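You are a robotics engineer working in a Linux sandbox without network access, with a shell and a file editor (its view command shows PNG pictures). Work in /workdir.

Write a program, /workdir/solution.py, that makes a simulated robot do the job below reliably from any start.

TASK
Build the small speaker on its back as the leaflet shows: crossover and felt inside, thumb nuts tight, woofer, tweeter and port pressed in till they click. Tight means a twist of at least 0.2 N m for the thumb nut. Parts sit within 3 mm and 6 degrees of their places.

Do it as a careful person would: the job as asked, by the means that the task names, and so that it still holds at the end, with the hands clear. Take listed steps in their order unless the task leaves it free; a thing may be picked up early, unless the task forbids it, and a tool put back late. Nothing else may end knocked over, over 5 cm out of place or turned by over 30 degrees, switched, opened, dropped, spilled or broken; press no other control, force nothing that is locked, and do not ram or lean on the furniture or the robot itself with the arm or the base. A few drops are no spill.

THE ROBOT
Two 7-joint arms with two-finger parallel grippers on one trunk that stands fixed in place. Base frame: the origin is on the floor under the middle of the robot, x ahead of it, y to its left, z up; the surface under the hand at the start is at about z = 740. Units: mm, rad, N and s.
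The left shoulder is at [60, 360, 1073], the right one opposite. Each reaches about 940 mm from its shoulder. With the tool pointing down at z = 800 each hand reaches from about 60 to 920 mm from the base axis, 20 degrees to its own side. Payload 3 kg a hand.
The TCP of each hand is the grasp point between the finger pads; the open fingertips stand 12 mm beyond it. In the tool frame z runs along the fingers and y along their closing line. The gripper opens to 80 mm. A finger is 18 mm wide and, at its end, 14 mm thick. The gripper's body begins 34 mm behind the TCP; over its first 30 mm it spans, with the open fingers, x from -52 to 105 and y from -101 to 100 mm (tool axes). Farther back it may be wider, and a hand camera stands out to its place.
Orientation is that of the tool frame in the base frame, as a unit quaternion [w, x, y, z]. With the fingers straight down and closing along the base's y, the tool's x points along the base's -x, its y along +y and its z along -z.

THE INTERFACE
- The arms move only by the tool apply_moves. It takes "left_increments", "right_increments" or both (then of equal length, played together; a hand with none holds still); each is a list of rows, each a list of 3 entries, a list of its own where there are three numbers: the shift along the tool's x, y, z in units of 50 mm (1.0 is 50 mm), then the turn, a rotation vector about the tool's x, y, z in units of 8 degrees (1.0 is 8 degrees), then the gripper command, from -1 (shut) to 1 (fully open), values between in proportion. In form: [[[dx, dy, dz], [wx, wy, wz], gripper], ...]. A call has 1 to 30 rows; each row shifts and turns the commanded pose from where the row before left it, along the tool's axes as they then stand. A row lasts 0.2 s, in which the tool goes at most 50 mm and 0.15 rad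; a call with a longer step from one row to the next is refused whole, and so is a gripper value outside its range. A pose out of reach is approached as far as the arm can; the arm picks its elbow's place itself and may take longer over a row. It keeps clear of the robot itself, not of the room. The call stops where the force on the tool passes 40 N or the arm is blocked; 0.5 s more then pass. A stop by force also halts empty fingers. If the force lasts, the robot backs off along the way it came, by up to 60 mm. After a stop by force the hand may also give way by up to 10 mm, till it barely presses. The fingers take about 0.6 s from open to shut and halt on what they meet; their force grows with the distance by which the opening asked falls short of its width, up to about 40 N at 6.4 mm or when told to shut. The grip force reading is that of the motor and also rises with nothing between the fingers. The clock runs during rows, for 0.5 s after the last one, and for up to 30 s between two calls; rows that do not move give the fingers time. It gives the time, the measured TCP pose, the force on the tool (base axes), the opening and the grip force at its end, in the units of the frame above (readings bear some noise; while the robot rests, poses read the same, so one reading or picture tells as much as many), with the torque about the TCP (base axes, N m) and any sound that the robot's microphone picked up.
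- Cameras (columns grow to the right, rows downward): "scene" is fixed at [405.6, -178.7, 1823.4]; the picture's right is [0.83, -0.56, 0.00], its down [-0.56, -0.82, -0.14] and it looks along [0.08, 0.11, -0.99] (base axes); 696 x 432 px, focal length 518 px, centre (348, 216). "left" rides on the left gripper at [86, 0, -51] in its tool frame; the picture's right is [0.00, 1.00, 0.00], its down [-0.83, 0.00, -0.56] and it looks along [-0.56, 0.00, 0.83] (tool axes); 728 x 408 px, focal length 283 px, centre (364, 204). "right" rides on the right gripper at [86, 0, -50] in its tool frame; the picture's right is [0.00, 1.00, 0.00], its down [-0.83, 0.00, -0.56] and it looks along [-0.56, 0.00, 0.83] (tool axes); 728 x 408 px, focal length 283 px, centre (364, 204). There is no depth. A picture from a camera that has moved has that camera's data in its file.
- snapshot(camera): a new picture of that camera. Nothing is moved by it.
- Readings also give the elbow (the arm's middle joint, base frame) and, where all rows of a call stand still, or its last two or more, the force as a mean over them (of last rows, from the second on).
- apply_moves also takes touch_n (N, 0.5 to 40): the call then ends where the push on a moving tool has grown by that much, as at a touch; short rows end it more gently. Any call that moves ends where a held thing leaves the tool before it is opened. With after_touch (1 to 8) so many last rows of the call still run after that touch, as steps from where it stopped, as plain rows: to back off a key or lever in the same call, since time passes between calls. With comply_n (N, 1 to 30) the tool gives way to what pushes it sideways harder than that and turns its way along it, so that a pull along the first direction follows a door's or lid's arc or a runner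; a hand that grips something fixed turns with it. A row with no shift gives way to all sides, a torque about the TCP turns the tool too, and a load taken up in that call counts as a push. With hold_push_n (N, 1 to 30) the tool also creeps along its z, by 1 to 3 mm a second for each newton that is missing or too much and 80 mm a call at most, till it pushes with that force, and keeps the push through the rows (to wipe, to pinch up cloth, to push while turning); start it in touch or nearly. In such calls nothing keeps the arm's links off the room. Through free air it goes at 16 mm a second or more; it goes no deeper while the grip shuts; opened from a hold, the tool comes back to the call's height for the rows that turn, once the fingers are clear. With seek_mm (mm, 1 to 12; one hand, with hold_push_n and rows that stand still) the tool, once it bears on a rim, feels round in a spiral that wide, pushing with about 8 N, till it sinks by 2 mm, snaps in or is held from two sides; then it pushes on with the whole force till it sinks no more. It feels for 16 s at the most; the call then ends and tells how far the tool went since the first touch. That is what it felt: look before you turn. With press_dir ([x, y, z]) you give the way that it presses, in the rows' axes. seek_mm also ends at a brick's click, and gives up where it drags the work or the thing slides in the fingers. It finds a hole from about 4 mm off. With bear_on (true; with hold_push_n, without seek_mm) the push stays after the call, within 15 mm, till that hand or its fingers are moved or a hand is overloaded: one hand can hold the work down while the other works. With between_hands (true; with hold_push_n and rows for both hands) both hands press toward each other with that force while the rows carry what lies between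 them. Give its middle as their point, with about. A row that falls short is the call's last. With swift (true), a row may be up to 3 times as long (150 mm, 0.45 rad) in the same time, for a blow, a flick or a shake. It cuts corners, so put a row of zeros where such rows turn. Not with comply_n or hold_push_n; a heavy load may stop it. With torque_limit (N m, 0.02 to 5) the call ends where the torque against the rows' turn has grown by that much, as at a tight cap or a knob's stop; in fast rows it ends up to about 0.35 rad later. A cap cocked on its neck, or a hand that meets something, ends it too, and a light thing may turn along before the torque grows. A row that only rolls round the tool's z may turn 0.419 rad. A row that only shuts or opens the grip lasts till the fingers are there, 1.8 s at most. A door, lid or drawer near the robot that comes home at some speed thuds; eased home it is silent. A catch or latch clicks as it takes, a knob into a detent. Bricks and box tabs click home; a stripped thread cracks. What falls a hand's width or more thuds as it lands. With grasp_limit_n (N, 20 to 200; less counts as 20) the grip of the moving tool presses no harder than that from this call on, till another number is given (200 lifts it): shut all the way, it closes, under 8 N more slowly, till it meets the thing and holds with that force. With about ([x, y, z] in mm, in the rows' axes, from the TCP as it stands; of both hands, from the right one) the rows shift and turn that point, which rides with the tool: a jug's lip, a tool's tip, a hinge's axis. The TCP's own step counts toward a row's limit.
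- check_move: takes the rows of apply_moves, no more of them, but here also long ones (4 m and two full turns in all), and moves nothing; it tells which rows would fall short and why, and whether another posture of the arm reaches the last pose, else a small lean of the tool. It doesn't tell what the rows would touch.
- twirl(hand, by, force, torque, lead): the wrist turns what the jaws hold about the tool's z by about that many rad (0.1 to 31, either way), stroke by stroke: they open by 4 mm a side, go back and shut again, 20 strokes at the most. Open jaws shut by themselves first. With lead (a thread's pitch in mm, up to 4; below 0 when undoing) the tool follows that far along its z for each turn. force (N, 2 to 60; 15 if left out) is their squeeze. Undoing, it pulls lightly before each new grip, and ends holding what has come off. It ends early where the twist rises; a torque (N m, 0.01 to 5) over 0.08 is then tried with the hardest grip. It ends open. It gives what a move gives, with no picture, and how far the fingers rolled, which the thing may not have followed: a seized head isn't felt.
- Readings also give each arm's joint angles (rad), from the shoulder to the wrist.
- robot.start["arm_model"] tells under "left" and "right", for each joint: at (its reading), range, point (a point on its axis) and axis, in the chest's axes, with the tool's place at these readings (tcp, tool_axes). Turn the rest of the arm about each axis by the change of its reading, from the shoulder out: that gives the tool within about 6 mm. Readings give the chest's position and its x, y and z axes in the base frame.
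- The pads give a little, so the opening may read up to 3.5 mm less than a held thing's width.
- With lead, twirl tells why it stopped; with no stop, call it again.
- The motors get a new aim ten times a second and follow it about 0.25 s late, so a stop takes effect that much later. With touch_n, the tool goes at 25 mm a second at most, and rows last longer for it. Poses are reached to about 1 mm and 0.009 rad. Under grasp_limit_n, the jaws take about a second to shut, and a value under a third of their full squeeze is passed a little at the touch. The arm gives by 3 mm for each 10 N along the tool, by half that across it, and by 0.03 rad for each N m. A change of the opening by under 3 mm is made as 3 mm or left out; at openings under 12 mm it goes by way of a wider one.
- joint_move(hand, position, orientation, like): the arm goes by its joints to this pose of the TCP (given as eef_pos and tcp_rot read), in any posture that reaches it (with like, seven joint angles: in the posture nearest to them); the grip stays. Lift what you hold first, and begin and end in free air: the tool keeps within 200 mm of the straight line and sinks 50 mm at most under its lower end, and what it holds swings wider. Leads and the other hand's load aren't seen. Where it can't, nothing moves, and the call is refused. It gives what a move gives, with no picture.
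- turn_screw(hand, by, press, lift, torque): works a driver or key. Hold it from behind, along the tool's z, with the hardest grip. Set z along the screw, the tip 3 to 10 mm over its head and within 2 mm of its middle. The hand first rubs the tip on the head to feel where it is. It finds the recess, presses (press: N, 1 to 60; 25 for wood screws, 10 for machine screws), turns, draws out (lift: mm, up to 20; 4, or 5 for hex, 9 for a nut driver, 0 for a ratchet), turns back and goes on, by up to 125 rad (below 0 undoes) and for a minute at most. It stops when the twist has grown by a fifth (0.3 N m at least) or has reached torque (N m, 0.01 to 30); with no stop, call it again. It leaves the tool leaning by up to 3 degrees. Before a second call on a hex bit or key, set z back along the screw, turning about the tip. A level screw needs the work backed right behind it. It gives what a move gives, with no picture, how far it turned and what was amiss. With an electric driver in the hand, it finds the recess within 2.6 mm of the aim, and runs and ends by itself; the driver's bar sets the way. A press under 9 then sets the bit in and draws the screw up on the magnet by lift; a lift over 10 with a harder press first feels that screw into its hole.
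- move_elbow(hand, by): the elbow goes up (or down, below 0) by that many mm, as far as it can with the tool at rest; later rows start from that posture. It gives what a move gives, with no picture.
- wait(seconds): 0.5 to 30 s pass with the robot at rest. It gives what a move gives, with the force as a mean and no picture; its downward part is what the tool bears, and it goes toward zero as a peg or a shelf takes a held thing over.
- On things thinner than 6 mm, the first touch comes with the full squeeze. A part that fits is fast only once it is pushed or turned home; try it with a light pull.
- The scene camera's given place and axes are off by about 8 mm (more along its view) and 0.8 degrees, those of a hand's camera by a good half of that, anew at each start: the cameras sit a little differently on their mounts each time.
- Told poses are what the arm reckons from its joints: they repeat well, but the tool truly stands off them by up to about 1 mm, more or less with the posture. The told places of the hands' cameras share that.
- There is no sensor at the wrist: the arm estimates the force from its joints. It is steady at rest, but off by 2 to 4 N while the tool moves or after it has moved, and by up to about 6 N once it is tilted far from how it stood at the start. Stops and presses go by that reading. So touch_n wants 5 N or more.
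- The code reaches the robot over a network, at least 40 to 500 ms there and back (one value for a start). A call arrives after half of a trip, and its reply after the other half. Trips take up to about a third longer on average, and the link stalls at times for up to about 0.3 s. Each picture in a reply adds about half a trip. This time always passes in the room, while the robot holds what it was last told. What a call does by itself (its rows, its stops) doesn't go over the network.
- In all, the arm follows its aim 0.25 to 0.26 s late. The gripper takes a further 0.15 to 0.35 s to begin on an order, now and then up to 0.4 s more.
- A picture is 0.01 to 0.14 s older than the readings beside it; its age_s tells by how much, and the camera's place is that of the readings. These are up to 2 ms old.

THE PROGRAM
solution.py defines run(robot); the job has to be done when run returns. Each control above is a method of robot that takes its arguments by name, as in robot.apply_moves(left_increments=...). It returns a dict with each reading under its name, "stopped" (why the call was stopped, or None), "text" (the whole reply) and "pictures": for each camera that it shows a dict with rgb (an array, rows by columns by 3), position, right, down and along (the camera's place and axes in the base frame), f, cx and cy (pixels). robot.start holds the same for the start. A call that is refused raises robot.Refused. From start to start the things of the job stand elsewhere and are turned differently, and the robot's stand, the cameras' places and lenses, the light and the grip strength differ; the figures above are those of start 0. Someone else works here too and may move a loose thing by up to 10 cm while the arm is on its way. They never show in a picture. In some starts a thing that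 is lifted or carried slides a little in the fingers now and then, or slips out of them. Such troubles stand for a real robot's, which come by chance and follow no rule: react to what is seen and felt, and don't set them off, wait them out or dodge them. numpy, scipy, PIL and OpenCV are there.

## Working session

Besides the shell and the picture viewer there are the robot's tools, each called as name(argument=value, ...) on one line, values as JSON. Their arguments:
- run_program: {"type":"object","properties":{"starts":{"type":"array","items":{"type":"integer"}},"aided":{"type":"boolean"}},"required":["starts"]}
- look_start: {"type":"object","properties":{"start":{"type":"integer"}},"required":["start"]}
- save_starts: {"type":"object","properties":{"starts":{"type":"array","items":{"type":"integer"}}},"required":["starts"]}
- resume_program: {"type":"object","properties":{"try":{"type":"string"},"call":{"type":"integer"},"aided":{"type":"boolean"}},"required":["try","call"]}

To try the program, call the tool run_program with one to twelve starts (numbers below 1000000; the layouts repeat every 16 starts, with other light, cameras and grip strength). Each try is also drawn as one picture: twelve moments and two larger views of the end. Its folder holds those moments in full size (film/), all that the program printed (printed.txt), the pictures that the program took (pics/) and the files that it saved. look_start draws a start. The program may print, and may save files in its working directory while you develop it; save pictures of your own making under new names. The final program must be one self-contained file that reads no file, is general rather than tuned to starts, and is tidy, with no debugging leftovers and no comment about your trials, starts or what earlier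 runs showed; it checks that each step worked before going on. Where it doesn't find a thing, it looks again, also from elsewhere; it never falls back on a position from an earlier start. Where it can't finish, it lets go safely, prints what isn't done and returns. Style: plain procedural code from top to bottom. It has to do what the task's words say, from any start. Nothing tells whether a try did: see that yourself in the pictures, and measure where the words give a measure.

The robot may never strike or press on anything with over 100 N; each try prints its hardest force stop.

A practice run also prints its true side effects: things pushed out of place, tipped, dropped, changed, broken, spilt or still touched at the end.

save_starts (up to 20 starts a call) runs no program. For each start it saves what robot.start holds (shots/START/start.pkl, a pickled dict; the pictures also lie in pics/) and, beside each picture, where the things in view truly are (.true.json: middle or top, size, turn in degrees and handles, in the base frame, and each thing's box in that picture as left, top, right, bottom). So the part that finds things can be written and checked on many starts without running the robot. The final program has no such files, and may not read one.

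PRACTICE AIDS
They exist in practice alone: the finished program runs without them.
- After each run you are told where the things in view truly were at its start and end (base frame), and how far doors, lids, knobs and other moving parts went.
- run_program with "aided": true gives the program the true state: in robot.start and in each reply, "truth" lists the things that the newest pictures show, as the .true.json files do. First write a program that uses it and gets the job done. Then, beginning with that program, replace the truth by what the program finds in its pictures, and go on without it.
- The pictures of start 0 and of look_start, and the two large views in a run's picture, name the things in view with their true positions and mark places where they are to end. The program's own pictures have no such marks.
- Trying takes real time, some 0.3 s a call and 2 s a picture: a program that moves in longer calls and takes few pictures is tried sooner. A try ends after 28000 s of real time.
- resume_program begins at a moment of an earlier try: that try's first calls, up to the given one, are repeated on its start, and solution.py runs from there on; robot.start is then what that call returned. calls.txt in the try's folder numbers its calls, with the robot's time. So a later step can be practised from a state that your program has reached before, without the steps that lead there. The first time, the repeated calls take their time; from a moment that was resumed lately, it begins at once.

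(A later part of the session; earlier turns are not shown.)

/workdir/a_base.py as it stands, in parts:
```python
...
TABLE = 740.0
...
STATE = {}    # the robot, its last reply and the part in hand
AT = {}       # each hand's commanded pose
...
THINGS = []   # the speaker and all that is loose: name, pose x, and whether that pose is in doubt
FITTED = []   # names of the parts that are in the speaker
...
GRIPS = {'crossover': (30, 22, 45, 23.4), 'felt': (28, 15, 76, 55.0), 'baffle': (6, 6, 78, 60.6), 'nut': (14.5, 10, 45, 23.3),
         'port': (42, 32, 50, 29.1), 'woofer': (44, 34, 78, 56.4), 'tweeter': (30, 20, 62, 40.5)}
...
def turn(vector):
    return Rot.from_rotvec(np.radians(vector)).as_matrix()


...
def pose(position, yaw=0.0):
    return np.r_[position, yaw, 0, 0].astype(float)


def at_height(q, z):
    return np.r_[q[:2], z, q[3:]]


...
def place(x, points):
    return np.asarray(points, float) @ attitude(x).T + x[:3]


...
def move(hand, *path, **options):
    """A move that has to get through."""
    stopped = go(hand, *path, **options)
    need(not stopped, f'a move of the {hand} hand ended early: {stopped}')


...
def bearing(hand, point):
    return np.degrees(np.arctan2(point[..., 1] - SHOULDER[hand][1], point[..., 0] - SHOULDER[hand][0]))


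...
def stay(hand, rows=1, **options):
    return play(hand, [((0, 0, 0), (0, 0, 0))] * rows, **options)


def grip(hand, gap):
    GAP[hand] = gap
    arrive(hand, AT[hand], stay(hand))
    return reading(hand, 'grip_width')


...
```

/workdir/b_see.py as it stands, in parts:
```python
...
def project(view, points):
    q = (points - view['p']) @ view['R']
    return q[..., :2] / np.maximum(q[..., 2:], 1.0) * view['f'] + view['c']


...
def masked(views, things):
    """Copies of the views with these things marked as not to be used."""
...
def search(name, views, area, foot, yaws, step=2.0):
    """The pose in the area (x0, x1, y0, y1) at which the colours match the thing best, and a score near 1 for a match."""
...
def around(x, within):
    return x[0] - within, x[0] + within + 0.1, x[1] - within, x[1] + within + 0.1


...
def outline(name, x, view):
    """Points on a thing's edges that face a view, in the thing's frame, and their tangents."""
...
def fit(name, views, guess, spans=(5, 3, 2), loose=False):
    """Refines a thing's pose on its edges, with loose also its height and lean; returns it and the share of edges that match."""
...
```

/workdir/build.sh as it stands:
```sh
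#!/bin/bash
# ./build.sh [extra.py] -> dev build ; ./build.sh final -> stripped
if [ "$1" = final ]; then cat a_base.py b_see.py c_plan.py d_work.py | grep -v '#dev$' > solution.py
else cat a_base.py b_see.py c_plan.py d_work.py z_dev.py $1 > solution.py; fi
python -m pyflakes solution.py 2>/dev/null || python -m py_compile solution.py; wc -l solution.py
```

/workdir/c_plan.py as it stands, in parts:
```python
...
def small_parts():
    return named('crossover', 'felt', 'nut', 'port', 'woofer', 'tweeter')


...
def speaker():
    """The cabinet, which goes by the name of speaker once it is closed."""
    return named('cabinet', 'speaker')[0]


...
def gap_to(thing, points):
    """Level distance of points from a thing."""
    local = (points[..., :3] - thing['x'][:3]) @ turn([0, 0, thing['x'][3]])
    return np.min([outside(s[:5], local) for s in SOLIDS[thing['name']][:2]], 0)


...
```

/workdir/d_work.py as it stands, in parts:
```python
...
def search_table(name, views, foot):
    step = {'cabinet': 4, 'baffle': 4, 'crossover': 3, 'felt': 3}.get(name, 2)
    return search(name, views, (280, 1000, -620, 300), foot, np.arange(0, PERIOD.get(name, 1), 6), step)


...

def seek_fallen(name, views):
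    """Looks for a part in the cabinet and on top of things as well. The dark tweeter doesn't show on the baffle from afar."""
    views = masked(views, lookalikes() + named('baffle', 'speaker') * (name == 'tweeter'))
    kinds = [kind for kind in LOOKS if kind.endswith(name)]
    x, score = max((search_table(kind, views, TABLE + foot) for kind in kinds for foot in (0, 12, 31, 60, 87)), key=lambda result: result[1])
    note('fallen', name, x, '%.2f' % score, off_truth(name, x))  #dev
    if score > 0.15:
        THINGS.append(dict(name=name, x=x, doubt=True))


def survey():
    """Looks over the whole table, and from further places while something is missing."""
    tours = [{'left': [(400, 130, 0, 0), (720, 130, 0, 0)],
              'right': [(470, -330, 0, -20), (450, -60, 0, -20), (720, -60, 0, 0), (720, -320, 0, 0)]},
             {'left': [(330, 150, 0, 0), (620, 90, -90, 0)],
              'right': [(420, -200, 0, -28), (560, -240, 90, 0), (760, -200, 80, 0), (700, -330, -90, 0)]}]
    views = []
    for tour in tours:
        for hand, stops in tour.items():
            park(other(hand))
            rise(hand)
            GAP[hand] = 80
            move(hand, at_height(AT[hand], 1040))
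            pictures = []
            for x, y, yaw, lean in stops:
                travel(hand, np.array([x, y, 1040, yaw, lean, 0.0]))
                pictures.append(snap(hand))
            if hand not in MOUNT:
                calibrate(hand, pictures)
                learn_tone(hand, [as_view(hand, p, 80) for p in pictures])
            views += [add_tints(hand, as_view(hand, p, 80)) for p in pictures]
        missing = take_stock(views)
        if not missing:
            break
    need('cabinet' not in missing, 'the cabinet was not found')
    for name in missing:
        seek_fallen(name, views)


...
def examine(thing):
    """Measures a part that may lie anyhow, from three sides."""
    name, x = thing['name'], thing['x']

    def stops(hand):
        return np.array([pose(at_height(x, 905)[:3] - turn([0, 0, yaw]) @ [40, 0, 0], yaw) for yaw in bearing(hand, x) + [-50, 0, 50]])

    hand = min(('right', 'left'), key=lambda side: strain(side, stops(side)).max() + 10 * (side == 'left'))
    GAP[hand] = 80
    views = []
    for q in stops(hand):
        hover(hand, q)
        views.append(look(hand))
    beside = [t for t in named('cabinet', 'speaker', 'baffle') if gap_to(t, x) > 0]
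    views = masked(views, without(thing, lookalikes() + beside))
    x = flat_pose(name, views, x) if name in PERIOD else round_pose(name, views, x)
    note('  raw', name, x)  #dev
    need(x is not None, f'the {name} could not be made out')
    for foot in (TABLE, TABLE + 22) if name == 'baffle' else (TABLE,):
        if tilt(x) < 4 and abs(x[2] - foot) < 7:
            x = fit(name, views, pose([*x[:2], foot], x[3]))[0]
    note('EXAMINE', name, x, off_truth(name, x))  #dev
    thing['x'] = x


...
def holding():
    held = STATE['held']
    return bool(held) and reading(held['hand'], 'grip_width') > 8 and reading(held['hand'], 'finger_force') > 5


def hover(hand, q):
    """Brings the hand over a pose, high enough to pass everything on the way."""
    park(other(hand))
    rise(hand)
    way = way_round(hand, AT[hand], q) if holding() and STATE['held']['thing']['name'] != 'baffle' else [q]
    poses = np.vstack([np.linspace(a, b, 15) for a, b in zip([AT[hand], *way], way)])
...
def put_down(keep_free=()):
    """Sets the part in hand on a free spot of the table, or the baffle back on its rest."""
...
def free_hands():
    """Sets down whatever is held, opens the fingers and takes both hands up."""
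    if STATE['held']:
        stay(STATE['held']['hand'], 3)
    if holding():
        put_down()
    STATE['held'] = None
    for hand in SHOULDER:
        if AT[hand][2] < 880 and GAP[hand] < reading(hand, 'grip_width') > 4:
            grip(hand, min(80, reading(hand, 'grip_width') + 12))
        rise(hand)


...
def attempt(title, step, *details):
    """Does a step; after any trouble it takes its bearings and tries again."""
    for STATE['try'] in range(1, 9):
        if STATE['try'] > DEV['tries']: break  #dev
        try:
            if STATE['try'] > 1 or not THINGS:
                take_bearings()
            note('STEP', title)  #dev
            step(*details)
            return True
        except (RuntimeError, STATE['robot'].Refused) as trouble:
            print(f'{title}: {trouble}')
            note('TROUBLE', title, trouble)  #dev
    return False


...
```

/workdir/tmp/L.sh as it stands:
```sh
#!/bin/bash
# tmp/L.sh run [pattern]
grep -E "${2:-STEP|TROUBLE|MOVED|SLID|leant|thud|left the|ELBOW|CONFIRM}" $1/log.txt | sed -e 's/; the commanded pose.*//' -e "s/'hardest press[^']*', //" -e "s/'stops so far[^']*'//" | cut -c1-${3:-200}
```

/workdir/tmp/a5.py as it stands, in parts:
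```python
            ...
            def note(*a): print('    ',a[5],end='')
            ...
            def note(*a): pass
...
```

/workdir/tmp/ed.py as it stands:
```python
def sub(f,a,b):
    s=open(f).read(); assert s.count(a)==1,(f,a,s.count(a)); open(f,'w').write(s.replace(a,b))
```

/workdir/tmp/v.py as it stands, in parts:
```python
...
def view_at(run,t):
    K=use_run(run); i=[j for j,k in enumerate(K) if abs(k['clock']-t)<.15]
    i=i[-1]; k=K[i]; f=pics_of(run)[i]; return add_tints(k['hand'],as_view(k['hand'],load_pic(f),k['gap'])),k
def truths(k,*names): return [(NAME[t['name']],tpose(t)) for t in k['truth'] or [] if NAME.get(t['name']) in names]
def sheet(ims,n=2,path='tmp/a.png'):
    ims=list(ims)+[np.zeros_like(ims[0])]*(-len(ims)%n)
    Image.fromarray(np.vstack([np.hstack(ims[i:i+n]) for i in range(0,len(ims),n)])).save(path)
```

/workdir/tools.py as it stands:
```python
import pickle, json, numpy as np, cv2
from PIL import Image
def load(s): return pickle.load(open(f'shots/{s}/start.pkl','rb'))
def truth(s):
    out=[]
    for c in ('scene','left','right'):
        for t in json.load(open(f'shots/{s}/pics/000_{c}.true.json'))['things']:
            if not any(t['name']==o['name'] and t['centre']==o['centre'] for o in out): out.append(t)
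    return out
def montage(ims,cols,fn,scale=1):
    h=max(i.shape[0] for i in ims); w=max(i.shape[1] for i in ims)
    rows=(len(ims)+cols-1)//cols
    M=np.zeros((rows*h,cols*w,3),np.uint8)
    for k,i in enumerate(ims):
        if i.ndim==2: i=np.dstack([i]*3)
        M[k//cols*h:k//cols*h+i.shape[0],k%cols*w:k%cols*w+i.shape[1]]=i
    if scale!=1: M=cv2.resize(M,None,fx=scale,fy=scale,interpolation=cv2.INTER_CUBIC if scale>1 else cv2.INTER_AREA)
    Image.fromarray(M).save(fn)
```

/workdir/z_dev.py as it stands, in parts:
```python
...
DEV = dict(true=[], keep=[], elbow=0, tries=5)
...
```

```bash
cd /workdir && cat tmp/ed.py && python - <<'E'
import sys; sys.path.insert(0,'tmp')
from ed import sub
sub('d_work.py', "(280, 1000, -620, 300), foot", "(320, 1000, -620, 300), foot")
sub('d_work.py', '''def seek_fallen(name, views):
    """Looks for a part in the cabinet and on top of things as well. The dark tweeter doesn't show on the baffle from afar."""
''', '''def seek_fallen(name, views, lost):
    """Looks for a part in the cabinet and on top of things as well. One that doesn't show from afar,
    like the dark tweeter on the baffle, is to be examined under the place where it left the hand."""
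''')
sub('d_work.py', '''    if score > 0.15:
        THINGS.append(dict(name=name, x=x, doubt=True))
''', '''    x = x if score > 0.28 or name not in lost else pose([*lost[name][:2], TABLE])
    if score > 0.15 or name in lost:
        on_top = 'baffle' in FITTED and gap_to(speaker(), x) < 0
        THINGS.append(dict(name=name, x=at_height(x, TABLE + 78) if on_top else x, doubt=True))
''')
sub('d_work.py', '''    views = []
    for tour in tours:
''', '''    views, lost = [], {t['name']: t['x'] for t in small_parts() if t['doubt']}
    for tour in tours:
''')
sub('d_work.py', "        seek_fallen(name, views)\n", "        seek_fallen(name, views, lost)\n")
sub('d_work.py', '''    if STATE['held']:
        stay(STATE['held']['hand'], 3)
    if holding():
        put_down()
    STATE['held'] = None
''', '''    held = STATE['held']
    if held:
        stay(held['hand'], 3)
        if holding():
            put_down()
        else:
            held['thing']['x'] = pose([*AT[held['hand']][:2], TABLE])
    STATE['held'] = None
''')
sub('d_work.py', '''    """Measures a part that may lie anyhow, from three sides."""
    name, x = thing['name'], thing['x']

    def stops(hand):
        return np.array([pose(at_height(x, 905)[:3] - turn([0, 0, yaw]) @ [40, 0, 0], yaw) for yaw in bearing(hand, x) + [-50, 0, 50]])
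''', '''    """Measures a part that may lie anyhow, from three sides, which differ from try to try."""
    name, x = thing['name'], thing['x']
    sides = np.array([-50, 0, 50]) + (0, 15, -15)[STATE['try'] % 3]

    def stops(hand):
        return np.array([pose(at_height(x, max(905, x[2] + 110))[:3] - turn([0, 0, yaw]) @ [40, 0, 0], yaw) for yaw in bearing(hand, x) + sides])
''')
sub('d_work.py', "range(1, 9):", "range(1, 11):")
E
cat > e7.py <<'E'


_hover, SAB = hover, {}
def hover(hand, q):
    _hover(hand, q)
    if holding() and hand == 'right' and gap_to(speaker(), q) < 0 and SAB.get(STATE['held']['thing']['name'], 0) < {'tweeter': 2, 'port': 1, 'woofer': 1, 'nut': 2}.get(STATE['held']['thing']['name'], 0):
        name = STATE['held']['thing']['name']; SAB[name] = SAB.get(name, 0) + 1
        dice = np.random.default_rng(int(abs(q[0] * 100)) + SAB[name])
        d = dice.uniform(-1, 1, 2) * dice.choice([2, 12, 25])
        move(hand, AT[hand] + pose([*d, -dice.uniform(0, 15)]))
        note('SABOTAGE', name, d, AT[hand])
        grip(hand, GRIPS[name][2])
        raise RuntimeError('sabotage ' + name)
def screw_down(stud): pass
_attempt = attempt
def attempt(title, *a):
    ok = _attempt(title, *a)
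    if not ok: print('FAILED', title)
    if not ok: THINGS[:] = [t for t in THINGS if not t.get('doubt')]; FITTED.append(title.split()[-2] if 'nut' in title else title)
    return ok or title not in ('crossover', 'felt', 'baffle')
def dev_steps(steps): return steps[:4] + steps[-3:]
DEV['tries'] = 6
E
./build.sh e7.py
```

```text
def sub(f,a,b):
    s=open(f).read(); assert s.count(a)==1,(f,a,s.count(a)); open(f,'w').write(s.replace(a,b))
1563 solution.py
```

run_program(starts=[38,42,50,54], aided=true)

```text
start 38: the program ran to its end; ended at 2417 s after 1076 calls; force stops 1, the hardest at 40 N; side effects: none; picture: runs/035_start38/film.png
truly, at the start (base frame, mm): speaker cabinet middle [790.0, -118.0, 789.0], turned 86.0 degrees; crossover board middle [528.0, -49.0, 754.0], turned 139.0 degrees; felt block middle [834.0, 54.0, 753.0], turned -97.0 degrees; baffle board middle [805.0, -268.0, 766.0], turned -88.0 degrees; woofer middle [744.0, 23.0, 759.0], turned -22.0 degrees; tweeter middle [700.0, 151.0, 752.0], turned -58.0 degrees; port tube middle [619.0, 144.0, 758.0], turned -52.0 degrees; thumb nut middle [580.0, -245.0, 747.0], turned -152.0 degrees; thumb nut middle [774.0, 138.0, 747.0], turned -167.0 degrees; thumb nut middle [801.0, -409.0, 747.0], turned 164.0 degrees; thumb nut middle [619.0, -4.0, 747.0], turned 92.0 degrees; lamp lens middle [672.0, 234.0, 754.0], turned -90.0 degrees; short glass valve middle [741.0, 305.0, 788.0], turned -90.0 degrees; control knob middle [672.0, 281.0, 754.0], turned -90.0 degrees; control knob middle [672.0, 328.0, 754.0], turned -90.0 degrees; metal valve middle [803.0, 245.0, 779.0], turned -90.0 degrees
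truly, at the end (base frame, mm): speaker cabinet middle [686.0, -119.0, 789.0], turned 85.0 degrees; baffle board middle [693.0, -120.0, 822.0], turned 85.0 degrees; woofer middle [736.0, -124.0, 816.0], turned 7.0 degrees; tweeter middle [635.0, -115.0, 823.0], turned -144.0 degrees; port tube middle [681.0, -119.0, 817.0], turned -87.0 degrees; thumb nut middle [580.0, -245.0, 747.0], turned -152.0 degrees; thumb nut middle [774.0, 138.0, 747.0], turned -167.0 degrees; thumb nut middle [613.0, -66.0, 840.0], turned 34.0 degrees; thumb nut middle [534.0, 66.0, 747.0], turned 90.0 degrees; baffle rest middle [784.0, -269.0, 751.0], turned -88.0 degrees; control knob middle [672.0, 375.0, 754.0], turned -90.0 degrees; control knob middle [672.0, 328.0, 754.0], turned -90.0 degrees; control knob middle [672.0, 281.0, 754.0], turned -90.0 degrees; lamp lens middle [672.0, 234.0, 754.0], turned -90.0 degrees; short glass valve middle [741.0, 305.0, 788.0], turned -90.0 degrees
felt: the felt is not down in its pocket
felt: the felt could not be stood upright
thumb nut 1: sabotage nut
thumb nut 1: sabotage nut
port: sabotage port
port: the port could not be made out
port: the port could not be made out
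woofer: sabotage woofer
tweeter: sabotage tweeter
tweeter: sabotage tweeter
The speaker is built.

start 42: the program ran to its end; ended at 1970 s after 845 calls; force stops 0; side effects: none; picture: runs/035_start42/film.png
truly, at the start (base frame, mm): speaker cabinet middle [625.0, -106.0, 789.0], turned -92.0 degrees; crossover board middle [585.0, 150.0, 754.0], turned 95.0 degrees; felt block middle [698.0, 158.0, 753.0], turned -79.0 degrees; baffle board middle [665.0, -315.0, 766.0], turned -79.0 degrees; woofer middle [670.0, 41.0, 759.0], turned 155.0 degrees; tweeter middle [761.0, 78.0, 752.0], turned 81.0 degrees; port tube middle [468.0, 69.0, 758.0], turned 83.0 degrees; thumb nut middle [471.0, -20.0, 747.0], turned 2.0 degrees; thumb nut middle [761.0, 1.0, 747.0], turned 86.0 degrees; thumb nut middle [532.0, -206.0, 747.0], turned -21.0 degrees; thumb nut middle [446.0, -291.0, 747.0], turned -73.0 degrees; metal valve middle [703.0, 245.0, 779.0], turned -90.0 degrees; short glass valve middle [641.0, 305.0, 788.0], turned -90.0 degrees; lamp lens middle [572.0, 234.0, 754.0], turned -90.0 degrees; transformer module middle [765.0, 245.0, 780.0], turned -90.0 degrees; transformer module middle [703.0, 305.0, 775.0], turned -90.0 degrees
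truly, at the end (base frame, mm): speaker cabinet middle [626.0, -106.0, 789.0], turned -92.0 degrees; baffle board middle [620.0, -107.0, 822.0], turned -92.0 degrees; woofer middle [576.0, -106.0, 816.0], turned 167.0 degrees; tweeter middle [676.0, -14.0, 752.0], turned 81.0 degrees; port tube middle [632.0, -107.0, 817.0], turned -55.0 degrees; thumb nut middle [471.0, -20.0, 747.0], turned 2.0 degrees; thumb nut middle [761.0, 1.0, 747.0], turned 86.0 degrees; thumb nut middle [532.0, -206.0, 747.0], turned -21.0 degrees; thumb nut middle [759.0, -181.0, 747.0], turned 117.0 degrees; baffle rest middle [644.0, -319.0, 751.0], turned -79.0 degrees; control knob middle [572.0, 375.0, 754.0], turned -90.0 degrees; control knob middle [572.0, 328.0, 754.0], turned -90.0 degrees; short glass valve middle [641.0, 305.0, 788.0], turned -90.0 degrees; control knob middle [572.0, 281.0, 754.0], turned -90.0 degrees; lamp lens middle [572.0, 234.0, 754.0], turned -90.0 degrees; short glass valve middle [703.0, 365.0, 788.0], turned -90.0 degrees
felt: the felt is not where it was
thumb nut 1: sabotage nut
thumb nut 1: the right hand did not get through: stopped in row 12 (right hand): the held thing left the tool; the commanded pose is now the measured one
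thumb nut 1: a move of the right hand ended early: stopped in row 4 (right hand): the held thing left the tool; the commanded pose is now the measured one
thumb nut 1: sabotage nut
thumb nut 1: the fingers missed the nut
thumb nut 1: the fingers missed the nut
FAILED thumb nut 1
port: sabotage port
woofer: sabotage woofer
tweeter: sabotage tweeter
tweeter: sabotage tweeter
tweeter: a move of the right hand ended early: stopped in row 5 (right hand): the held thing left the tool; the commanded pose is now the measured one
tweeter: the fingers missed the tweeter
tweeter: the right hand did not get down: stopped in row 3 (right hand): the force on the tool changed by as much as was asked; the commanded pose now lies on the row's line, as far along as the tool got
tweeter: the left hand did not get down: stopped in row 3 (left hand): the force on the tool changed by as much as was asked; the commanded pose now lies on the row's line, as far along as the tool got
FAILED tweeter
The speaker is built.

start 50: the program ran to its end; ended at 2269 s after 857 calls; force stops 2, the hardest at 40 N; side effects: none; picture: runs/035_start50/film.png
truly, at the start (base frame, mm): speaker cabinet middle [648.0, -95.0, 789.0], turned -93.0 degrees; crossover board middle [455.0, -1.0, 754.0], turned -101.0 degrees; felt block middle [764.0, 30.0, 753.0], turned -78.0 degrees; baffle board middle [633.0, -276.0, 766.0], turned -89.0 degrees; woofer middle [524.0, 130.0, 759.0], turned 177.0 degrees; tweeter middle [725.0, 124.0, 752.0], turned -107.0 degrees; port tube middle [602.0, 100.0, 758.0], turned 158.0 degrees; thumb nut middle [663.0, 9.0, 747.0], turned -78.0 degrees; thumb nut middle [668.0, 89.0, 747.0], turned -166.0 degrees; thumb nut middle [786.0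, -200.0, 747.0], turned -159.0 degrees; thumb nut middle [459.0, -103.0, 747.0], turned -42.0 degrees; short glass valve middle [641.0, 305.0, 788.0], turned -90.0 degrees; control knob middle [572.0, 281.0, 754.0], turned -90.0 degrees; lamp lens middle [572.0, 234.0, 754.0], turned -90.0 degrees; metal valve middle [703.0, 245.0, 779.0], turned -90.0 degrees; control knob middle [572.0, 328.0, 754.0], turned -90.0 degrees
truly, at the end (base frame, mm): speaker cabinet middle [652.0, -100.0, 789.0], turned -93.0 degrees; baffle board middle [647.0, -100.0, 822.0], turned -93.0 degrees; woofer middle [603.0, -98.0, 816.0], turned 102.0 degrees; tweeter middle [705.0, -103.0, 823.0], turned 155.0 degrees; port tube middle [659.0, -101.0, 817.0], turned 87.0 degrees; thumb nut middle [663.0, 9.0, 747.0], turned -78.0 degrees; thumb nut middle [694.0, -194.0, 752.0], turned 25.0 degrees; thumb nut middle [786.0, -200.0, 747.0], turned -159.0 degrees; thumb nut middle [459.0, -103.0, 747.0], turned -42.0 degrees; baffle rest middle [612.0, -277.0, 751.0], turned -89.0 degrees; control knob middle [572.0, 375.0, 754.0], turned -90.0 degrees; control knob middle [572.0, 328.0, 754.0], turned -90.0 degrees; short glass valve middle [641.0, 305.0, 788.0], turned -90.0 degrees; control knob middle [572.0, 281.0, 754.0], turned -90.0 degrees; lamp lens middle [572.0, 234.0, 754.0], turned -90.0 degrees; short glass valve middle [703.0, 365.0, 788.0], turned -90.0 degrees
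thumb nut 1: sabotage nut
thumb nut 1: sabotage nut
thumb nut 1: no hand can get at the nut
thumb nut 1: no hand can get at the nut
thumb nut 1: the nut could not be made out
thumb nut 1: no hand can get at the nut
FAILED thumb nut 1
port: sabotage port
woofer: sabotage woofer
woofer: the woofer slipped out
woofer: the woofer slipped out
tweeter: sabotage tweeter
tweeter: sabotage tweeter
tweeter: the tweeter did not click
The speaker is built.

start 54: the program ran to its end; ended at 1623 s after 700 calls; force stops 0; side effects: none; picture: runs/035_start54/film.png
truly, at the start (base frame, mm): speaker cabinet middle [790.0, -118.0, 789.0], turned 86.0 degrees; crossover board middle [528.0, -49.0, 754.0], turned 139.0 degrees; felt block middle [834.0, 54.0, 753.0], turned -97.0 degrees; baffle board middle [805.0, -268.0, 766.0], turned -88.0 degrees; woofer middle [744.0, 23.0, 759.0], turned -22.0 degrees; tweeter middle [700.0, 151.0, 752.0], turned -58.0 degrees; port tube middle [619.0, 144.0, 758.0], turned -52.0 degrees; thumb nut middle [580.0, -245.0, 747.0], turned -152.0 degrees; thumb nut middle [774.0, 138.0, 747.0], turned -167.0 degrees; thumb nut middle [801.0, -409.0, 747.0], turned 164.0 degrees; thumb nut middle [619.0, -4.0, 747.0], turned 92.0 degrees; lamp lens middle [672.0, 234.0, 754.0], turned -90.0 degrees; control knob middle [672.0, 281.0, 754.0], turned -90.0 degrees; short glass valve middle [741.0, 305.0, 788.0], turned -90.0 degrees; control knob middle [672.0, 328.0, 754.0], turned -90.0 degrees; control knob middle [672.0, 375.0, 754.0], turned -90.0 degrees
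truly, at the end (base frame, mm): speaker cabinet middle [688.0, -117.0, 789.0], turned 86.0 degrees; baffle board middle [695.0, -116.0, 822.0], turned 86.0 degrees; woofer middle [739.0, -120.0, 816.0], turned 112.0 degrees; tweeter middle [637.0, -112.0, 823.0], turned -43.0 degrees; port tube middle [683.0, -115.0, 817.0], turned -124.0 degrees; thumb nut middle [580.0, -245.0, 747.0], turned -152.0 degrees; thumb nut middle [774.0, 138.0, 747.0], turned -167.0 degrees; thumb nut middle [567.0, -23.0, 752.0], turned 47.0 degrees; thumb nut middle [535.0, 81.0, 747.0], turned 92.0 degrees; baffle rest middle [784.0, -269.0, 751.0], turned -88.0 degrees; control knob middle [672.0, 375.0, 754.0], turned -90.0 degrees; control knob middle [672.0, 328.0, 754.0], turned -90.0 degrees; control knob middle [672.0, 281.0, 754.0], turned -90.0 degrees; lamp lens middle [672.0, 234.0, 754.0], turned -90.0 degrees; short glass valve middle [741.0, 305.0, 788.0], turned -90.0 degrees
thumb nut 1: a move of the right hand ended early: stopped in row 5 (right hand): the held thing left the tool; the commanded pose is now the measured one
thumb nut 1: sabotage nut
thumb nut 1: no hand can get at the nut
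thumb nut 1: no hand can get at the nut
thumb nut 1: no hand can get at the nut
thumb nut 1: no hand can get at the nut
FAILED thumb nut 1
port: sabotage port
woofer: sabotage woofer
woofer: the right hand did not get through: stopped in row 6 (right hand): the held thing left the tool; the commanded pose is now the measured one
tweeter: sabotage tweeter
tweeter: sabotage tweeter
The speaker is built.
```

```bash
cd /workdir && tmp/L.sh runs/035_start38 "STEP|TROUBLE|EXAMINE|fallen|relocate|picked|put down|leant|CONFIRM|felt top|in hand felt|find felt" 170 | awk '/STEP felt/{p=1} /STEP baffle/{p=0} p' | head -40; grep -n "force on the tool passed\|40 N" runs/035_start38/trace.txt | cut -c1-260 | head -3; echo; tmp/L.sh runs/035_start42 "TROUBLE|EXAMINE|fallen|relocate|picked|put down|leant" 190 | awk '/sabotage nut/{p=1} /sabotage port/{p=0} p' | tail -14
```

```text
 150.4 STEP felt
 150.4 relocate felt [836.  52. 740.  84.   0.   0.] (np.float64(7.609819859141339), 'left', array([823.2,  54.5, 759.8, -11. ,  15.4,  -3.3]), np.float64(15.431600570678
 168.4 find felt [836.1  53.8 740.   82.6] from guess [ 0.1  1.8  0.  -1.4] score 0.24 match 0.98 err [ 2.1 -0.2  0.  -0.4] tilt 0
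 173.7 picked felt left [823.4  56.7 759.8 -12.4  15.3  -3.7] err [-0.1 -0.4 -0.1  0.1 -0.1  0.5] width 56.6 [-0.1, -0.8, 4.1]
 189.6 put down felt [643.4  71.  759.8 -27.4  13.8  -7.6] z 759.8 [0.8, 1.7, 4.6]
 208.5 find felt [655.   63.8 740.   67. ] from guess [-0.  -1.2  0.  -0.6] score 0.74 match 0.85 err [ 1.  -1.2  0.  -0. ] tilt 0
 213.8 picked felt right [655.   63.8 768.  -23.   -0.   -0. ] err [-0.2 -0.1  0.6  0.1  0.   0.2] width 55.0 [1.1, 0.2, 0.8]
 213.8 in hand felt [654.9  63.6 740.4  66.6   0.    0. ] moved [ 0.6 -0.2  0.  -0.3  0.   0. ] match 0.89 sunk 0.36 err [ 0.9 -1.4  0.4 -0.4] tilt 0
 223.1 in hand felt [ 736.4 -124.8  851.7   84.4    0.     0. ] moved [-0.2 -0.1  0.  -0.4  0.   0. ] match 0.93 sunk 0.50 err [ 0.4 -0.8 -0.3 -0.6] tilt 0
 235.8 TROUBLE felt the felt is not down in its pocket
 309.3 fallen felt [ 719. -125.  752.   84.    0.    0.] 0.74 [ 1. -3. -5. -1.] tilt 9
 343.6 EXAMINE felt [ 715.3 -123.   757.9   85.3   -8.3   -0.1] [-0.8 -1.   0.7  0.3] tilt 9
 383.8 EXAMINE felt [ 719.7 -123.5  756.9   84.9   -7.4   -0. ] [-0.6 -1.5 -0.2 -0.1] tilt 9
 429.7 EXAMINE felt [ 719.8 -123.2  756.8   84.9   -7.5   -0. ] [-0.5 -1.2 -0.3 -0.1] tilt 9
 469.7 EXAMINE felt [ 723.  -124.   757.1   85.2   -6.9   -0.3] [-0.4 -0.9 -0.   0.2] tilt 8
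 509.2 EXAMINE felt [ 724.6 -123.9  756.3   84.9   -6.7   -0.2] [ 0.1 -0.9  0.3 -0.1] tilt 8
 546.0 EXAMINE felt [ 724.7 -124.2  756.6   84.9   -6.6   -0.2] [-0.8 -1.1  0.5 -0.1] tilt 8
 584.0 EXAMINE felt [ 726.5 -123.9  756.3   84.8   -6.6   -0.1] [ 0.  -0.9  0.2 -0.2] tilt 8
 609.9 TROUBLE felt the felt could not be stood upright
 675.8 fallen felt [ 728. -125.  771.   84.    0.    0.] 0.74 [-1. -2. 15. -1.] tilt 8
 706.1 EXAMINE felt [ 727.1 -123.9  756.3   84.8   -6.2   -0.1] [-0.5 -0.9  0.2 -0.2] tilt 8
 744.5 EXAMINE felt [ 728.9 -124.2  756.3   84.8   -6.    -0.3] [ 0.3 -1.2  0.2 -0.2] tilt 7
 783.9 EXAMINE felt [ 730.1 -124.5  756.3   84.7   -6.1   -0.2] [-0.6 -1.5  0.2 -0.3] tilt 7
 823.9 EXAMINE felt [ 731.9 -124.3  756.    84.5   -5.7   -0.2] [ 0.2 -1.2 -0.1 -0.5] tilt 7
 863.1 EXAMINE felt [ 732.7 -124.5  756.2   84.6   -5.7   -0.4] [-0.1 -1.4  0.1 -0.4] tilt 7
 903.2 EXAMINE felt [ 733.1 -124.6  755.8   84.7   -5.6   -0.3] [-0.6 -1.5 -0.3 -0.3] tilt 7
 933.6 find felt [ 733.5 -124.3  752.    84.9] from guess [-3.6  0.5  0.   0.1] score 0.93 match 1.00 err [-0.5 -1.3  0.  -0.1] tilt 0
 933.6 CONFIRM felt [-3.6  0.5  0.   0.1  0.   0. ] [ 3.1 -1.8  0.  -0.2] tilt 0
 933.6 STEP felt
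716:2167.6 left 1 {} [ 634.5 -116.1  839.9  -57.     0.6   -1. ] F [1.1, -0.3, 2.1] T [0.07, 0.2, -0.1] w 50.6 0.1 elb [309.9, 196.0, 1204.8] [0.515, 0.906, 0.243, 1.319, -0.23, 0.925, -0.192] stopped in row 1 (left hand): the force on the tool passed its limi
717:2169.1 left 4 {} [ 634.4 -116.   901.7  -57.     0.5   -0.9] F [0.9, -0.8, -1.1] T [0.01, 0.32, -0.21] w 40.6 41.6 elb [297.9, 203.9, 1232.1] [0.506, 0.812, 0.258, 1.318, -0.211, 1.019, -0.201] None ['stops so far: 1, the hardest at 40 N']
718:2172.1 left 6 {} [ 460.4 -129.9  901.5  -56.9   -0.6    0.7] F [0.5, -1.1, 2.1] T [0.14, 0.16, -0.23] w 40.6 42.3 elb [225.9, 218.0, 1314.8] [0.588, 0.489, 0.321, 1.873, -0.201, 0.831, 0.019] None ['stops so far: 1, the hardest at 40 N']

 661.3 picked nut right [760.   -6.  769.3   3.1   1.7   0.1] err [ 1.3  0.4  0.5 -0.  -0.2 -0.1] width 23.8 [1.3, -0.7, -0.4]
 675.4 put down nut [565.   79.9 755.   33.1   0.3   0.8] z 755.8 [0.5, -0.6, -0.5]
 690.4 EXAMINE nut [562.1  80.1 740.    0.    0.    0. ] [1.1 0.1 0.  0. ] tilt 0
 718.5 picked nut right [562.1  79.9 754.5  40.   -0.   -0. ] err [ 0.1  0.7 -0.4 -0.   0.1  0.1] width 23.8 [-0.1, -0.9, -1.2]
 729.3 TROUBLE thumb nut 1 sabotage nut
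 784.2 EXAMINE nut [ 759.5 -181.2  754.6    0.   176.6   38.8] [ 0.6 -0.2  0.6  0. ] tilt 180
 784.2 relocate nut [ 759.5 -181.2  754.6    0.   176.6   38.8] (np.float64(-5.7554577464987915), 'right', array([ 757.6, -184.2,  773.7,   -1.3,   20.7,   30. ]), np.float64(5.972900390625)
 818.1 picked nut right [ 757.6 -184.2  773.7   -1.3   20.7   30. ] err [-0.8  0.5  1.2 -0.1 -0.1  0. ] width 0.0 [0.0, -1.1, -0.5]
 818.1 TROUBLE thumb nut 1 the fingers missed the nut
 875.7 EXAMINE nut [ 759.3 -181.1  754.4    0.   178.6   26.9] [ 0.4 -0.   0.4  0. ] tilt 180
 875.7 relocate nut [ 759.3 -181.1  754.4    0.   178.6   26.9] (np.float64(-7.363373313640238), 'right', array([ 757.1, -184.1,  773.7,   -2.8,   22.6,   30.1]), np.float64(4.73000001907348
 907.1 picked nut right [ 757.1 -184.1  773.7   -2.8   22.6   30.1] err [-0.  -0.1 -0.2 -0.   0.2  0.1] width 0.0 [-0.5, -2.6, -2.6]
 907.1 TROUBLE thumb nut 1 the fingers missed the nut
 925.8 picked port right [468.4  69.7 782.   45.   -0.   -0. ] err [-0.3 -0.4 -0.2 -0.1  0.1 -0.2] width 29.6 [-0.4, -2.1, -1.0]
```

```bash
cd /workdir && tmp/L.sh runs/035_start42 "TROUBLE|EXAMINE|fallen|relocate|picked|put down|leant" 210 | tail -16; for r in 50 54; do echo; tmp/L.sh runs/035_start$r "TROUBLE thumb|EXAMINE nut|relocate nut" 250 | tail -4; done
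```

```text
1657.1 picked tweeter left [687.6  62.9 768.9   7.7  31.5 -11.4] err [-0.   0.8  0.8 -0.2 -0.   0.1] width 30.4 [-2.8, 0.3, 4.5]
1677.3 put down tweeter [657.3  81.8 769.9  30.3 -38.8 -23.2] z 771.5 [-2.3, 0.0, 3.2]
1697.7 EXAMINE tweeter [657.3  89.1 754.5   0.   54.7  42.8] [ 0.4 -0.8  0.7  0. ] tilt 68
1697.7 relocate tweeter [657.3  89.1 754.5   0.   54.7  42.8] (np.float64(7.092900568766538), 'right', array([640.4,  76. , 766.6,  38.5,  22.4,  16.3]), np.float64(13.325000762939453))
1724.6 picked tweeter right [640.4  76.  766.6  38.5  22.4  16.3] err [ 0.1  0.3  0.5 -0.2 -0.1 -0.1] width 40.6 [-0.5, -1.4, -0.4]
1726.1 TROUBLE tweeter a move of the right hand ended early: stopped in row 5 (right hand): the held thing left the tool
1777.9 EXAMINE tweeter [671.5   0.9 764.7   0.  179.6  -0.1] [ 0.4 -0.1  0.7  0. ] tilt 180
1777.9 relocate tweeter [671.5   0.9 764.7   0.  179.6  -0.1] (np.float64(-8.901081976731064), 'left', array([668.4,   3.7, 779.8,  17.3,  28.9, -26.3]), np.float64(4.730000019073486))
1807.1 picked tweeter left [668.4   3.7 779.8  17.3  28.9 -26.3] err [-0.1 -1.2 -1.5  0.1 -0.1  0. ] width 0.0 [-2.6, -0.7, 1.1]
1807.1 TROUBLE tweeter the fingers missed the tweeter
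1850.4 EXAMINE tweeter [676.8 -14.5 764.4   0.  180.1   3.6] [ 0.8 -0.5  0.4  0. ] tilt 180
1850.4 relocate tweeter [676.8 -14.5 764.4   0.  180.1   3.6] (np.float64(-36.35398103650323), 'right', array([673.2, -11.3, 783. ,  22.4,  33.7, -30. ]), np.float64(-9.960000038146973))
1876.6 TROUBLE tweeter the right hand did not get down: stopped in row 3 (right hand): the force on the tool changed by as much as was asked
1931.3 EXAMINE tweeter [676.6 -14.8 764.9   0.  180.2  -2.2] [ 0.7 -0.8  0.9  0. ] tilt 180
1931.3 relocate tweeter [676.6 -14.8 764.9   0.  180.2  -2.2] (np.float64(-30.78674402255649), 'left', array([673.5, -11.3, 783.4,  18.9,  30.1, -32.5]), np.float64(-7.095000267028809))
1961.6 TROUBLE tweeter the left hand did not get down: stopped in row 3 (left hand): the force on the tool changed by as much as was asked

 779.6 TROUBLE thumb nut 1 the nut could not be made out
 852.6 EXAMINE nut [ 696.8 -200.4  752.7    0.    35.6  -85.6] [ 0.1  0.   0.4 -0. ] tilt 90
 852.6 relocate nut [ 696.8 -200.4  752.7    0.    35.6  -85.6] (np.float64(-68.18307412264676), 'right', array([ 695.2, -188. ,  774.8,  -35.4,  -21.8,  -31.1]), np.float64(-27.0))
 852.6 TROUBLE thumb nut 1 no hand can get at the nut

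 577.9 TROUBLE thumb nut 1 no hand can get at the nut
 633.3 EXAMINE nut [561.5 -18.2 752.7   0.  -65.2  61.8] [-0.4 -0.   0.7  0. ] tilt 90
 633.3 relocate nut [561.5 -18.2 752.7   0.  -65.2  61.8] (np.float64(-58.558515113143585), 'right', array([573.3, -23.8, 778.2,  98.6, -42.4, -12.2]), np.float64(-21.420000076293945))
 633.3 TROUBLE thumb nut 1 no hand can get at the nut
```

```bash
cd /workdir && awk '$1>222 && $1<240' runs/035_start38/trace.txt | sed -e 's/ elb .*\] \[[^]]*\] / /' | cut -c1-230; awk '$1>222 && $1<240' runs/035_start38/log.txt | cut -c1-200; for r in 42 50 54; do grep -B6 "felt top" runs/035_start$r/log.txt | grep -E "SLID|felt top" | cut -c1-150; done
```

```text
 223.1 right 4 {'touch_n': 9} [ 736.  -124.6  880.    -5.2    0.2   -0. ] F [0.2, 0.2, 0.1] T [0.09, -0.03, -0.07] w 55.0 41.7 None []
 225.2 right 1 {} [ 715.7 -123.1  880.2   -4.6   -0.    -0. ] F [1.0, 0.2, 1.3] T [0.14, 0.1, -0.09] w 55.0 42.0 None []
 229.1 right 16 {'touch_n': 9} [ 716.2 -122.8  801.3   -4.6   -0.1    0. ] F [-0.1, -0.4, -0.2] T [0.23, -0.01, -0.07] w 55.0 42.3 None []
 230.6 right 1 {} [ 716.3 -122.9  801.4   -4.6   -0.1    0. ] F [0.3, -0.5, 1.3] T [0.21, 0.08, -0.08] w 58.9 0.1 None []
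 232.2 right 1 {} [ 716.3 -122.9  801.4   -4.6   -0.1    0. ] F [0.2, -0.7, 1.3] T [0.23, 0.08, -0.09] w 24.0 0.0 None []
 233.6 right 4 {'touch_n': 5} [ 716.4 -123.1  797.8   -4.6   -0.1    0. ] F [-0.2, 1.2, 1.1] T [0.05, -0.01, -0.16] w 24.0 0.1 stopped in row 3 (right hand): the force on the tool changed by as much as was asked; the commanded pos
 234.5 right 1 {} [ 715.9 -123.3  801.2   -4.6   -0.1    0. ] F [0.0, -0.1, 0.5] T [0.14, 0.02, -0.27] w 24.0 0.0 None []
 235.8 right 4 {'touch_n': 5} [ 716.2 -123.2  797.8   -4.6   -0.1    0. ] F [0.2, 0.7, 2.4] T [0.04, 0.13, -0.24] w 24.0 0.1 stopped in row 3 (right hand): the force on the tool changed by as much as was asked; the commanded pose 
 237.1 right 3 {} [ 716.2 -123.2  797.8   -4.6   -0.1    0. ] F [0.9, 1.0, 1.4] T [0.03, 0.12, -0.24] w 24.0 0.0 None []
 239.0 right 6 {} [ 715.3 -122.9  899.6   -4.6   -0.1    0. ] F [0.2, -0.1, 0.3] T [0.02, 0.17, -0.1] w 24.0 0.0 None []
 223.1    pic 17 right [ 736.  -124.6  880.    -4.9   -0.    -0. ]
 223.1 in hand felt [ 736.4 -124.8  851.7   84.4    0.     0. ] moved [-0.2 -0.1  0.  -0.4  0.   0. ] match 0.93 sunk 0.50 err [ 0.4 -0.8 -0.3 -0.6] tilt 0
 223.1 find cabinet [ 672.6 -118.8  740.    84.8] from guess [-20.4   2.3   0.    0. ] score 0.28 match 0.82 err [-19.3   0.7   0.   -0.2] tilt 0
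 230.6    SLID felt block [-2.9  0.2 15.8 -0.4  9. ] tilt 9.0 at [ 716.3 -122.9  801.4   -4.6   -0.1    0. ]
 233.6    SLID felt block [ 0.1  0.2 -3.6  0.   0. ] tilt 9.0 at [ 716.4 -123.1  797.8   -4.6   -0.1    0. ]
 234.5    SLID felt block [-0.5  0.2  3.4  0.   0. ] tilt 9.0 at [ 715.9 -123.3  801.2   -4.6   -0.1    0. ]
 235.8    SLID felt block [ 0.3 -0.1 -3.4  0.   0. ] tilt 9.0 at [ 716.2 -123.2  797.8   -4.6   -0.1    0. ]
 235.8 TROUBLE felt the felt is not down in its pocket
 212.4    SLID felt block [-0.5  1.5 20.1 -0.6  0. ] tilt 0.0 at [ 574.9 -104.9  800.8   -0.9    0.     0.1]
 215.2    SLID felt block [  0.1  -0.1 -10.6   0.    0. ] tilt 0.0 at [ 575.  -104.7  790.2   -0.9   -0.    -0. ]
 215.2 felt top [ 575.  -104.7  790.2   -0.9   -0.    -0. ]
 178.2    SLID felt block [-0.7 -0.3 23.6  0.   0. ] tilt 0.0 at [598.6 -93.4 803.1  -2.9   0.2  -0.1]
 181.8    SLID felt block [  1.1   0.1 -13.4   0.    0. ] tilt 0.0 at [598.8 -93.6 789.7  -2.9   0.1  -0.1]
 181.8 felt top [598.8 -93.6 789.7  -2.9   0.1  -0.1]
 231.7    SLID felt block [ 0.3 -0.9 23.3  0.6  0. ] tilt 0.0 at [ 736.3 -119.7  803.    -4.6    0.2    0.1]
 234.8    SLID felt block [  0.3  -0.1 -12.9   0.    0. ] tilt 0.0 at [ 736.7 -119.6  790.1   -4.6    0.2   -0. ]
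 234.8 felt top [ 736.7 -119.6  790.1   -4.6    0.2   -0. ]
```

```bash
cd /workdir && cat tmp/v.py | head -40; cat runs/02[89]*/log.txt runs/03*/log.txt | grep -E " find (cabinet|baffle) " | python -c "
import sys,re,numpy as np
R=[]
for l in sys.stdin:
    m=re.match(r'\s*[\d.]+ find (\w+) \[(.*?)\] from guess \[(.*?)\] score ([-\d.]+) match ([\d.]+) err \[(.*?)\]',l)
    if not m: continue
    d=np.array(m[3].split(),float); e=np.array(m[6].split(),float)
    R.append((m[1],np.hypot(*d[:2]),np.hypot(*e[:2]),float(m[4]),float(m[5]),d[3]))
for n in 'cabinet','baffle':
    A=np.array([r[1:] for r in R if r[0]==n]); print(n,len(A),'d pct',np.percentile(A[:,0],[50,90,99]).round(1),'err pct',np.percentile(A[:,1],[50,90,99]).round(1))
    print(A[(A[:,0]>6)|(A[:,1]>3.5)].round(2))
"
```

```text
exec(open('lib.py').read())
import sys
def view_at(run,t):
    K=use_run(run); i=[j for j,k in enumerate(K) if abs(k['clock']-t)<.15]
    i=i[-1]; k=K[i]; f=pics_of(run)[i]; return add_tints(k['hand'],as_view(k['hand'],load_pic(f),k['gap'])),k
def truths(k,*names): return [(NAME[t['name']],tpose(t)) for t in k['truth'] or [] if NAME.get(t['name']) in names]
def sheet(ims,n=2,path='tmp/a.png'):
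    ims=list(ims)+[np.zeros_like(ims[0])]*(-len(ims)%n)
    Image.fromarray(np.vstack([np.hstack(ims[i:i+n]) for i in range(0,len(ims),n)])).save(path)
cabinet 264 d pct [0.5 2.1 3.8] err pct [1.3 1.9 2.3]
[[20.53 19.31  0.28  0.82  0.  ]]
baffle 327 d pct [0.8 2.3 7.2] err pct [0.8 1.6 2.4]
[[ 7.25  1.08  0.91  0.46 -0.3 ]
 [10.74  0.92  0.31  0.79  8.  ]
 [ 7.9   0.92  0.3   0.66  0.6 ]
 [ 8.54  0.64  0.72  0.66  4.9 ]
 [ 7.08  0.5   0.91  0.67  0.3 ]]
```

```bash
cd /workdir && cat lib.py | head -40; cat > tmp/q1.py <<'E'
exec(open('tmp/v.py').read())
v,k=view_at('runs/035_start38',223.1)
FITTED[:]=k['fitted']; THINGS[:]=k['things']
g=speaker()['x']; print(g, truths(k,'cabinet'))
felt=pose([736.4,-124.8,851.7],84.4)
v=masked([v],[dict(name='felt',x=felt)])[0]
rough,score=search('cabinet',[v],around(g,24),g[2],g[3]+np.arange(-30,31,3)); print(rough,score)
a=fit('cabinet',[v],g,(8,5,3,2)); b=fit('cabinet',[v],rough); print(a,b)
ims=[]
for x in a[0],b[0]:
    im=(v['image']*(0.5+0.5*v['open'][...,None])).astype(np.uint8).copy()
    p,t=outline('cabinet',x,v)
    for u in project(v,place(x,p)): cv2.circle(im,tuple(int(c) for c in u.round()),1,(255,0,0),-1)
    ims.append(im)
sheet(ims,1)
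E
python tmp/q1.py
```

```text
import os; os.environ['OMP_NUM_THREADS']='1'
import glob
for f in ('a_base','b_see','c_plan','d_work','z_dev'):
    if os.path.exists(f'/workdir/{f}.py'): exec(compile(open(f'/workdir/{f}.py').read(),f,'exec'))
from tools import montage
from PIL import Image
np.set_printoptions(precision=2, suppress=True, linewidth=170)
NAME={'speaker cabinet':'cabinet','crossover board':'crossover','felt block':'felt','baffle board':'baffle','woofer':'woofer','tweeter':'tweeter','port tube':'port','thumb nut':'nut'}
def tpose(t):
    x=pose([*t['centre'][:2],t['foot_top_z'][0]],t['yaw'])
    if t['name']=='speaker cabinet': x[:3]=place(x,np.array([0,-6.,0]))
    return x
def get(s):
    run=glob.glob(f'runs/00[789]_start{s}')[0]
    K=pickle.load(open(run+'/keep.pkl','rb'));TT=K[-1]['truth'];K=[k for k in K[:-1] if k['hand']!='scene']
    for h in ('left','right'): MOUNT[h]=np.load(f'tmp/cal{s}{h}.npy')
    for k in K: k['cam']=as_view(k['hand'],k['pic'],80)
    for h in ('left','right'): learn_tone(h,[k['cam'] for k in K if k['hand']==h and k['name']=='survey'])
    for k in K: add_tints(k['hand'],k['cam'])
    return K,[(NAME[t['name']],tpose(t)) for t in TT if t['name'] in NAME],TT
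COL=dict(yellow=(255,220,0),red=(255,0,0),green=(0,255,0),grey=(60,90,255),white=(255,255,255),brown=(150,80,30))
def paint(c): return np.clip(sum(c[k][...,None]*np.array(v) for k,v in COL.items()),0,255).astype(np.uint8)
def note(*a): pass
def off_truth(*a): return None
import json
def load_pic(path):
    p=json.load(open(path.replace('.png','.json'))); p['rgb']=np.array(Image.open(path).convert('RGB')); return p
def use_run(run):
    D=pickle.load(open(run+'/keep.pkl','rb')); MOUNT.update(D['mount']); TONE.update(D['tone']); return D['keep']
def pics_of(run): return sorted([f for f in glob.glob(run+'/pics/*.png') if not os.path.basename(f).startswith('000')],key=lambda f:int(os.path.basename(f).split('_')[0]))
def overlay(view,items,scale=1):
    im=cv2.resize(np.clip(view['image'],0,255).astype(np.uint8),None,fx=scale,fy=scale,interpolation=cv2.INTER_CUBIC)
    for name,x in items:
        for u in project(view,place(x,outline(name,x,view)[0])): cv2.circle(im,tuple(((u+.5)*scale).astype(int)),1,(255,0,255),-1)
    return im
[ 693.06 -121.11  740.     84.78    0.      0.  ] [('cabinet', array([ 691.98, -119.52,  740.  ,   85.  ,    0.  ,    0.  ]))]
[ 673.06 -119.11  740.     84.78    0.      0.  ] 0.28141886
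(array([ 692.32, -120.51,  740.  ,   84.67,    0.  ,    0.  ]), np.float64(0.6666666666666666)) (array([ 672.65, -118.83,  740.  ,   84.81,    0.  ,    0.  ]), np.float64(0.8166666666666667))
```

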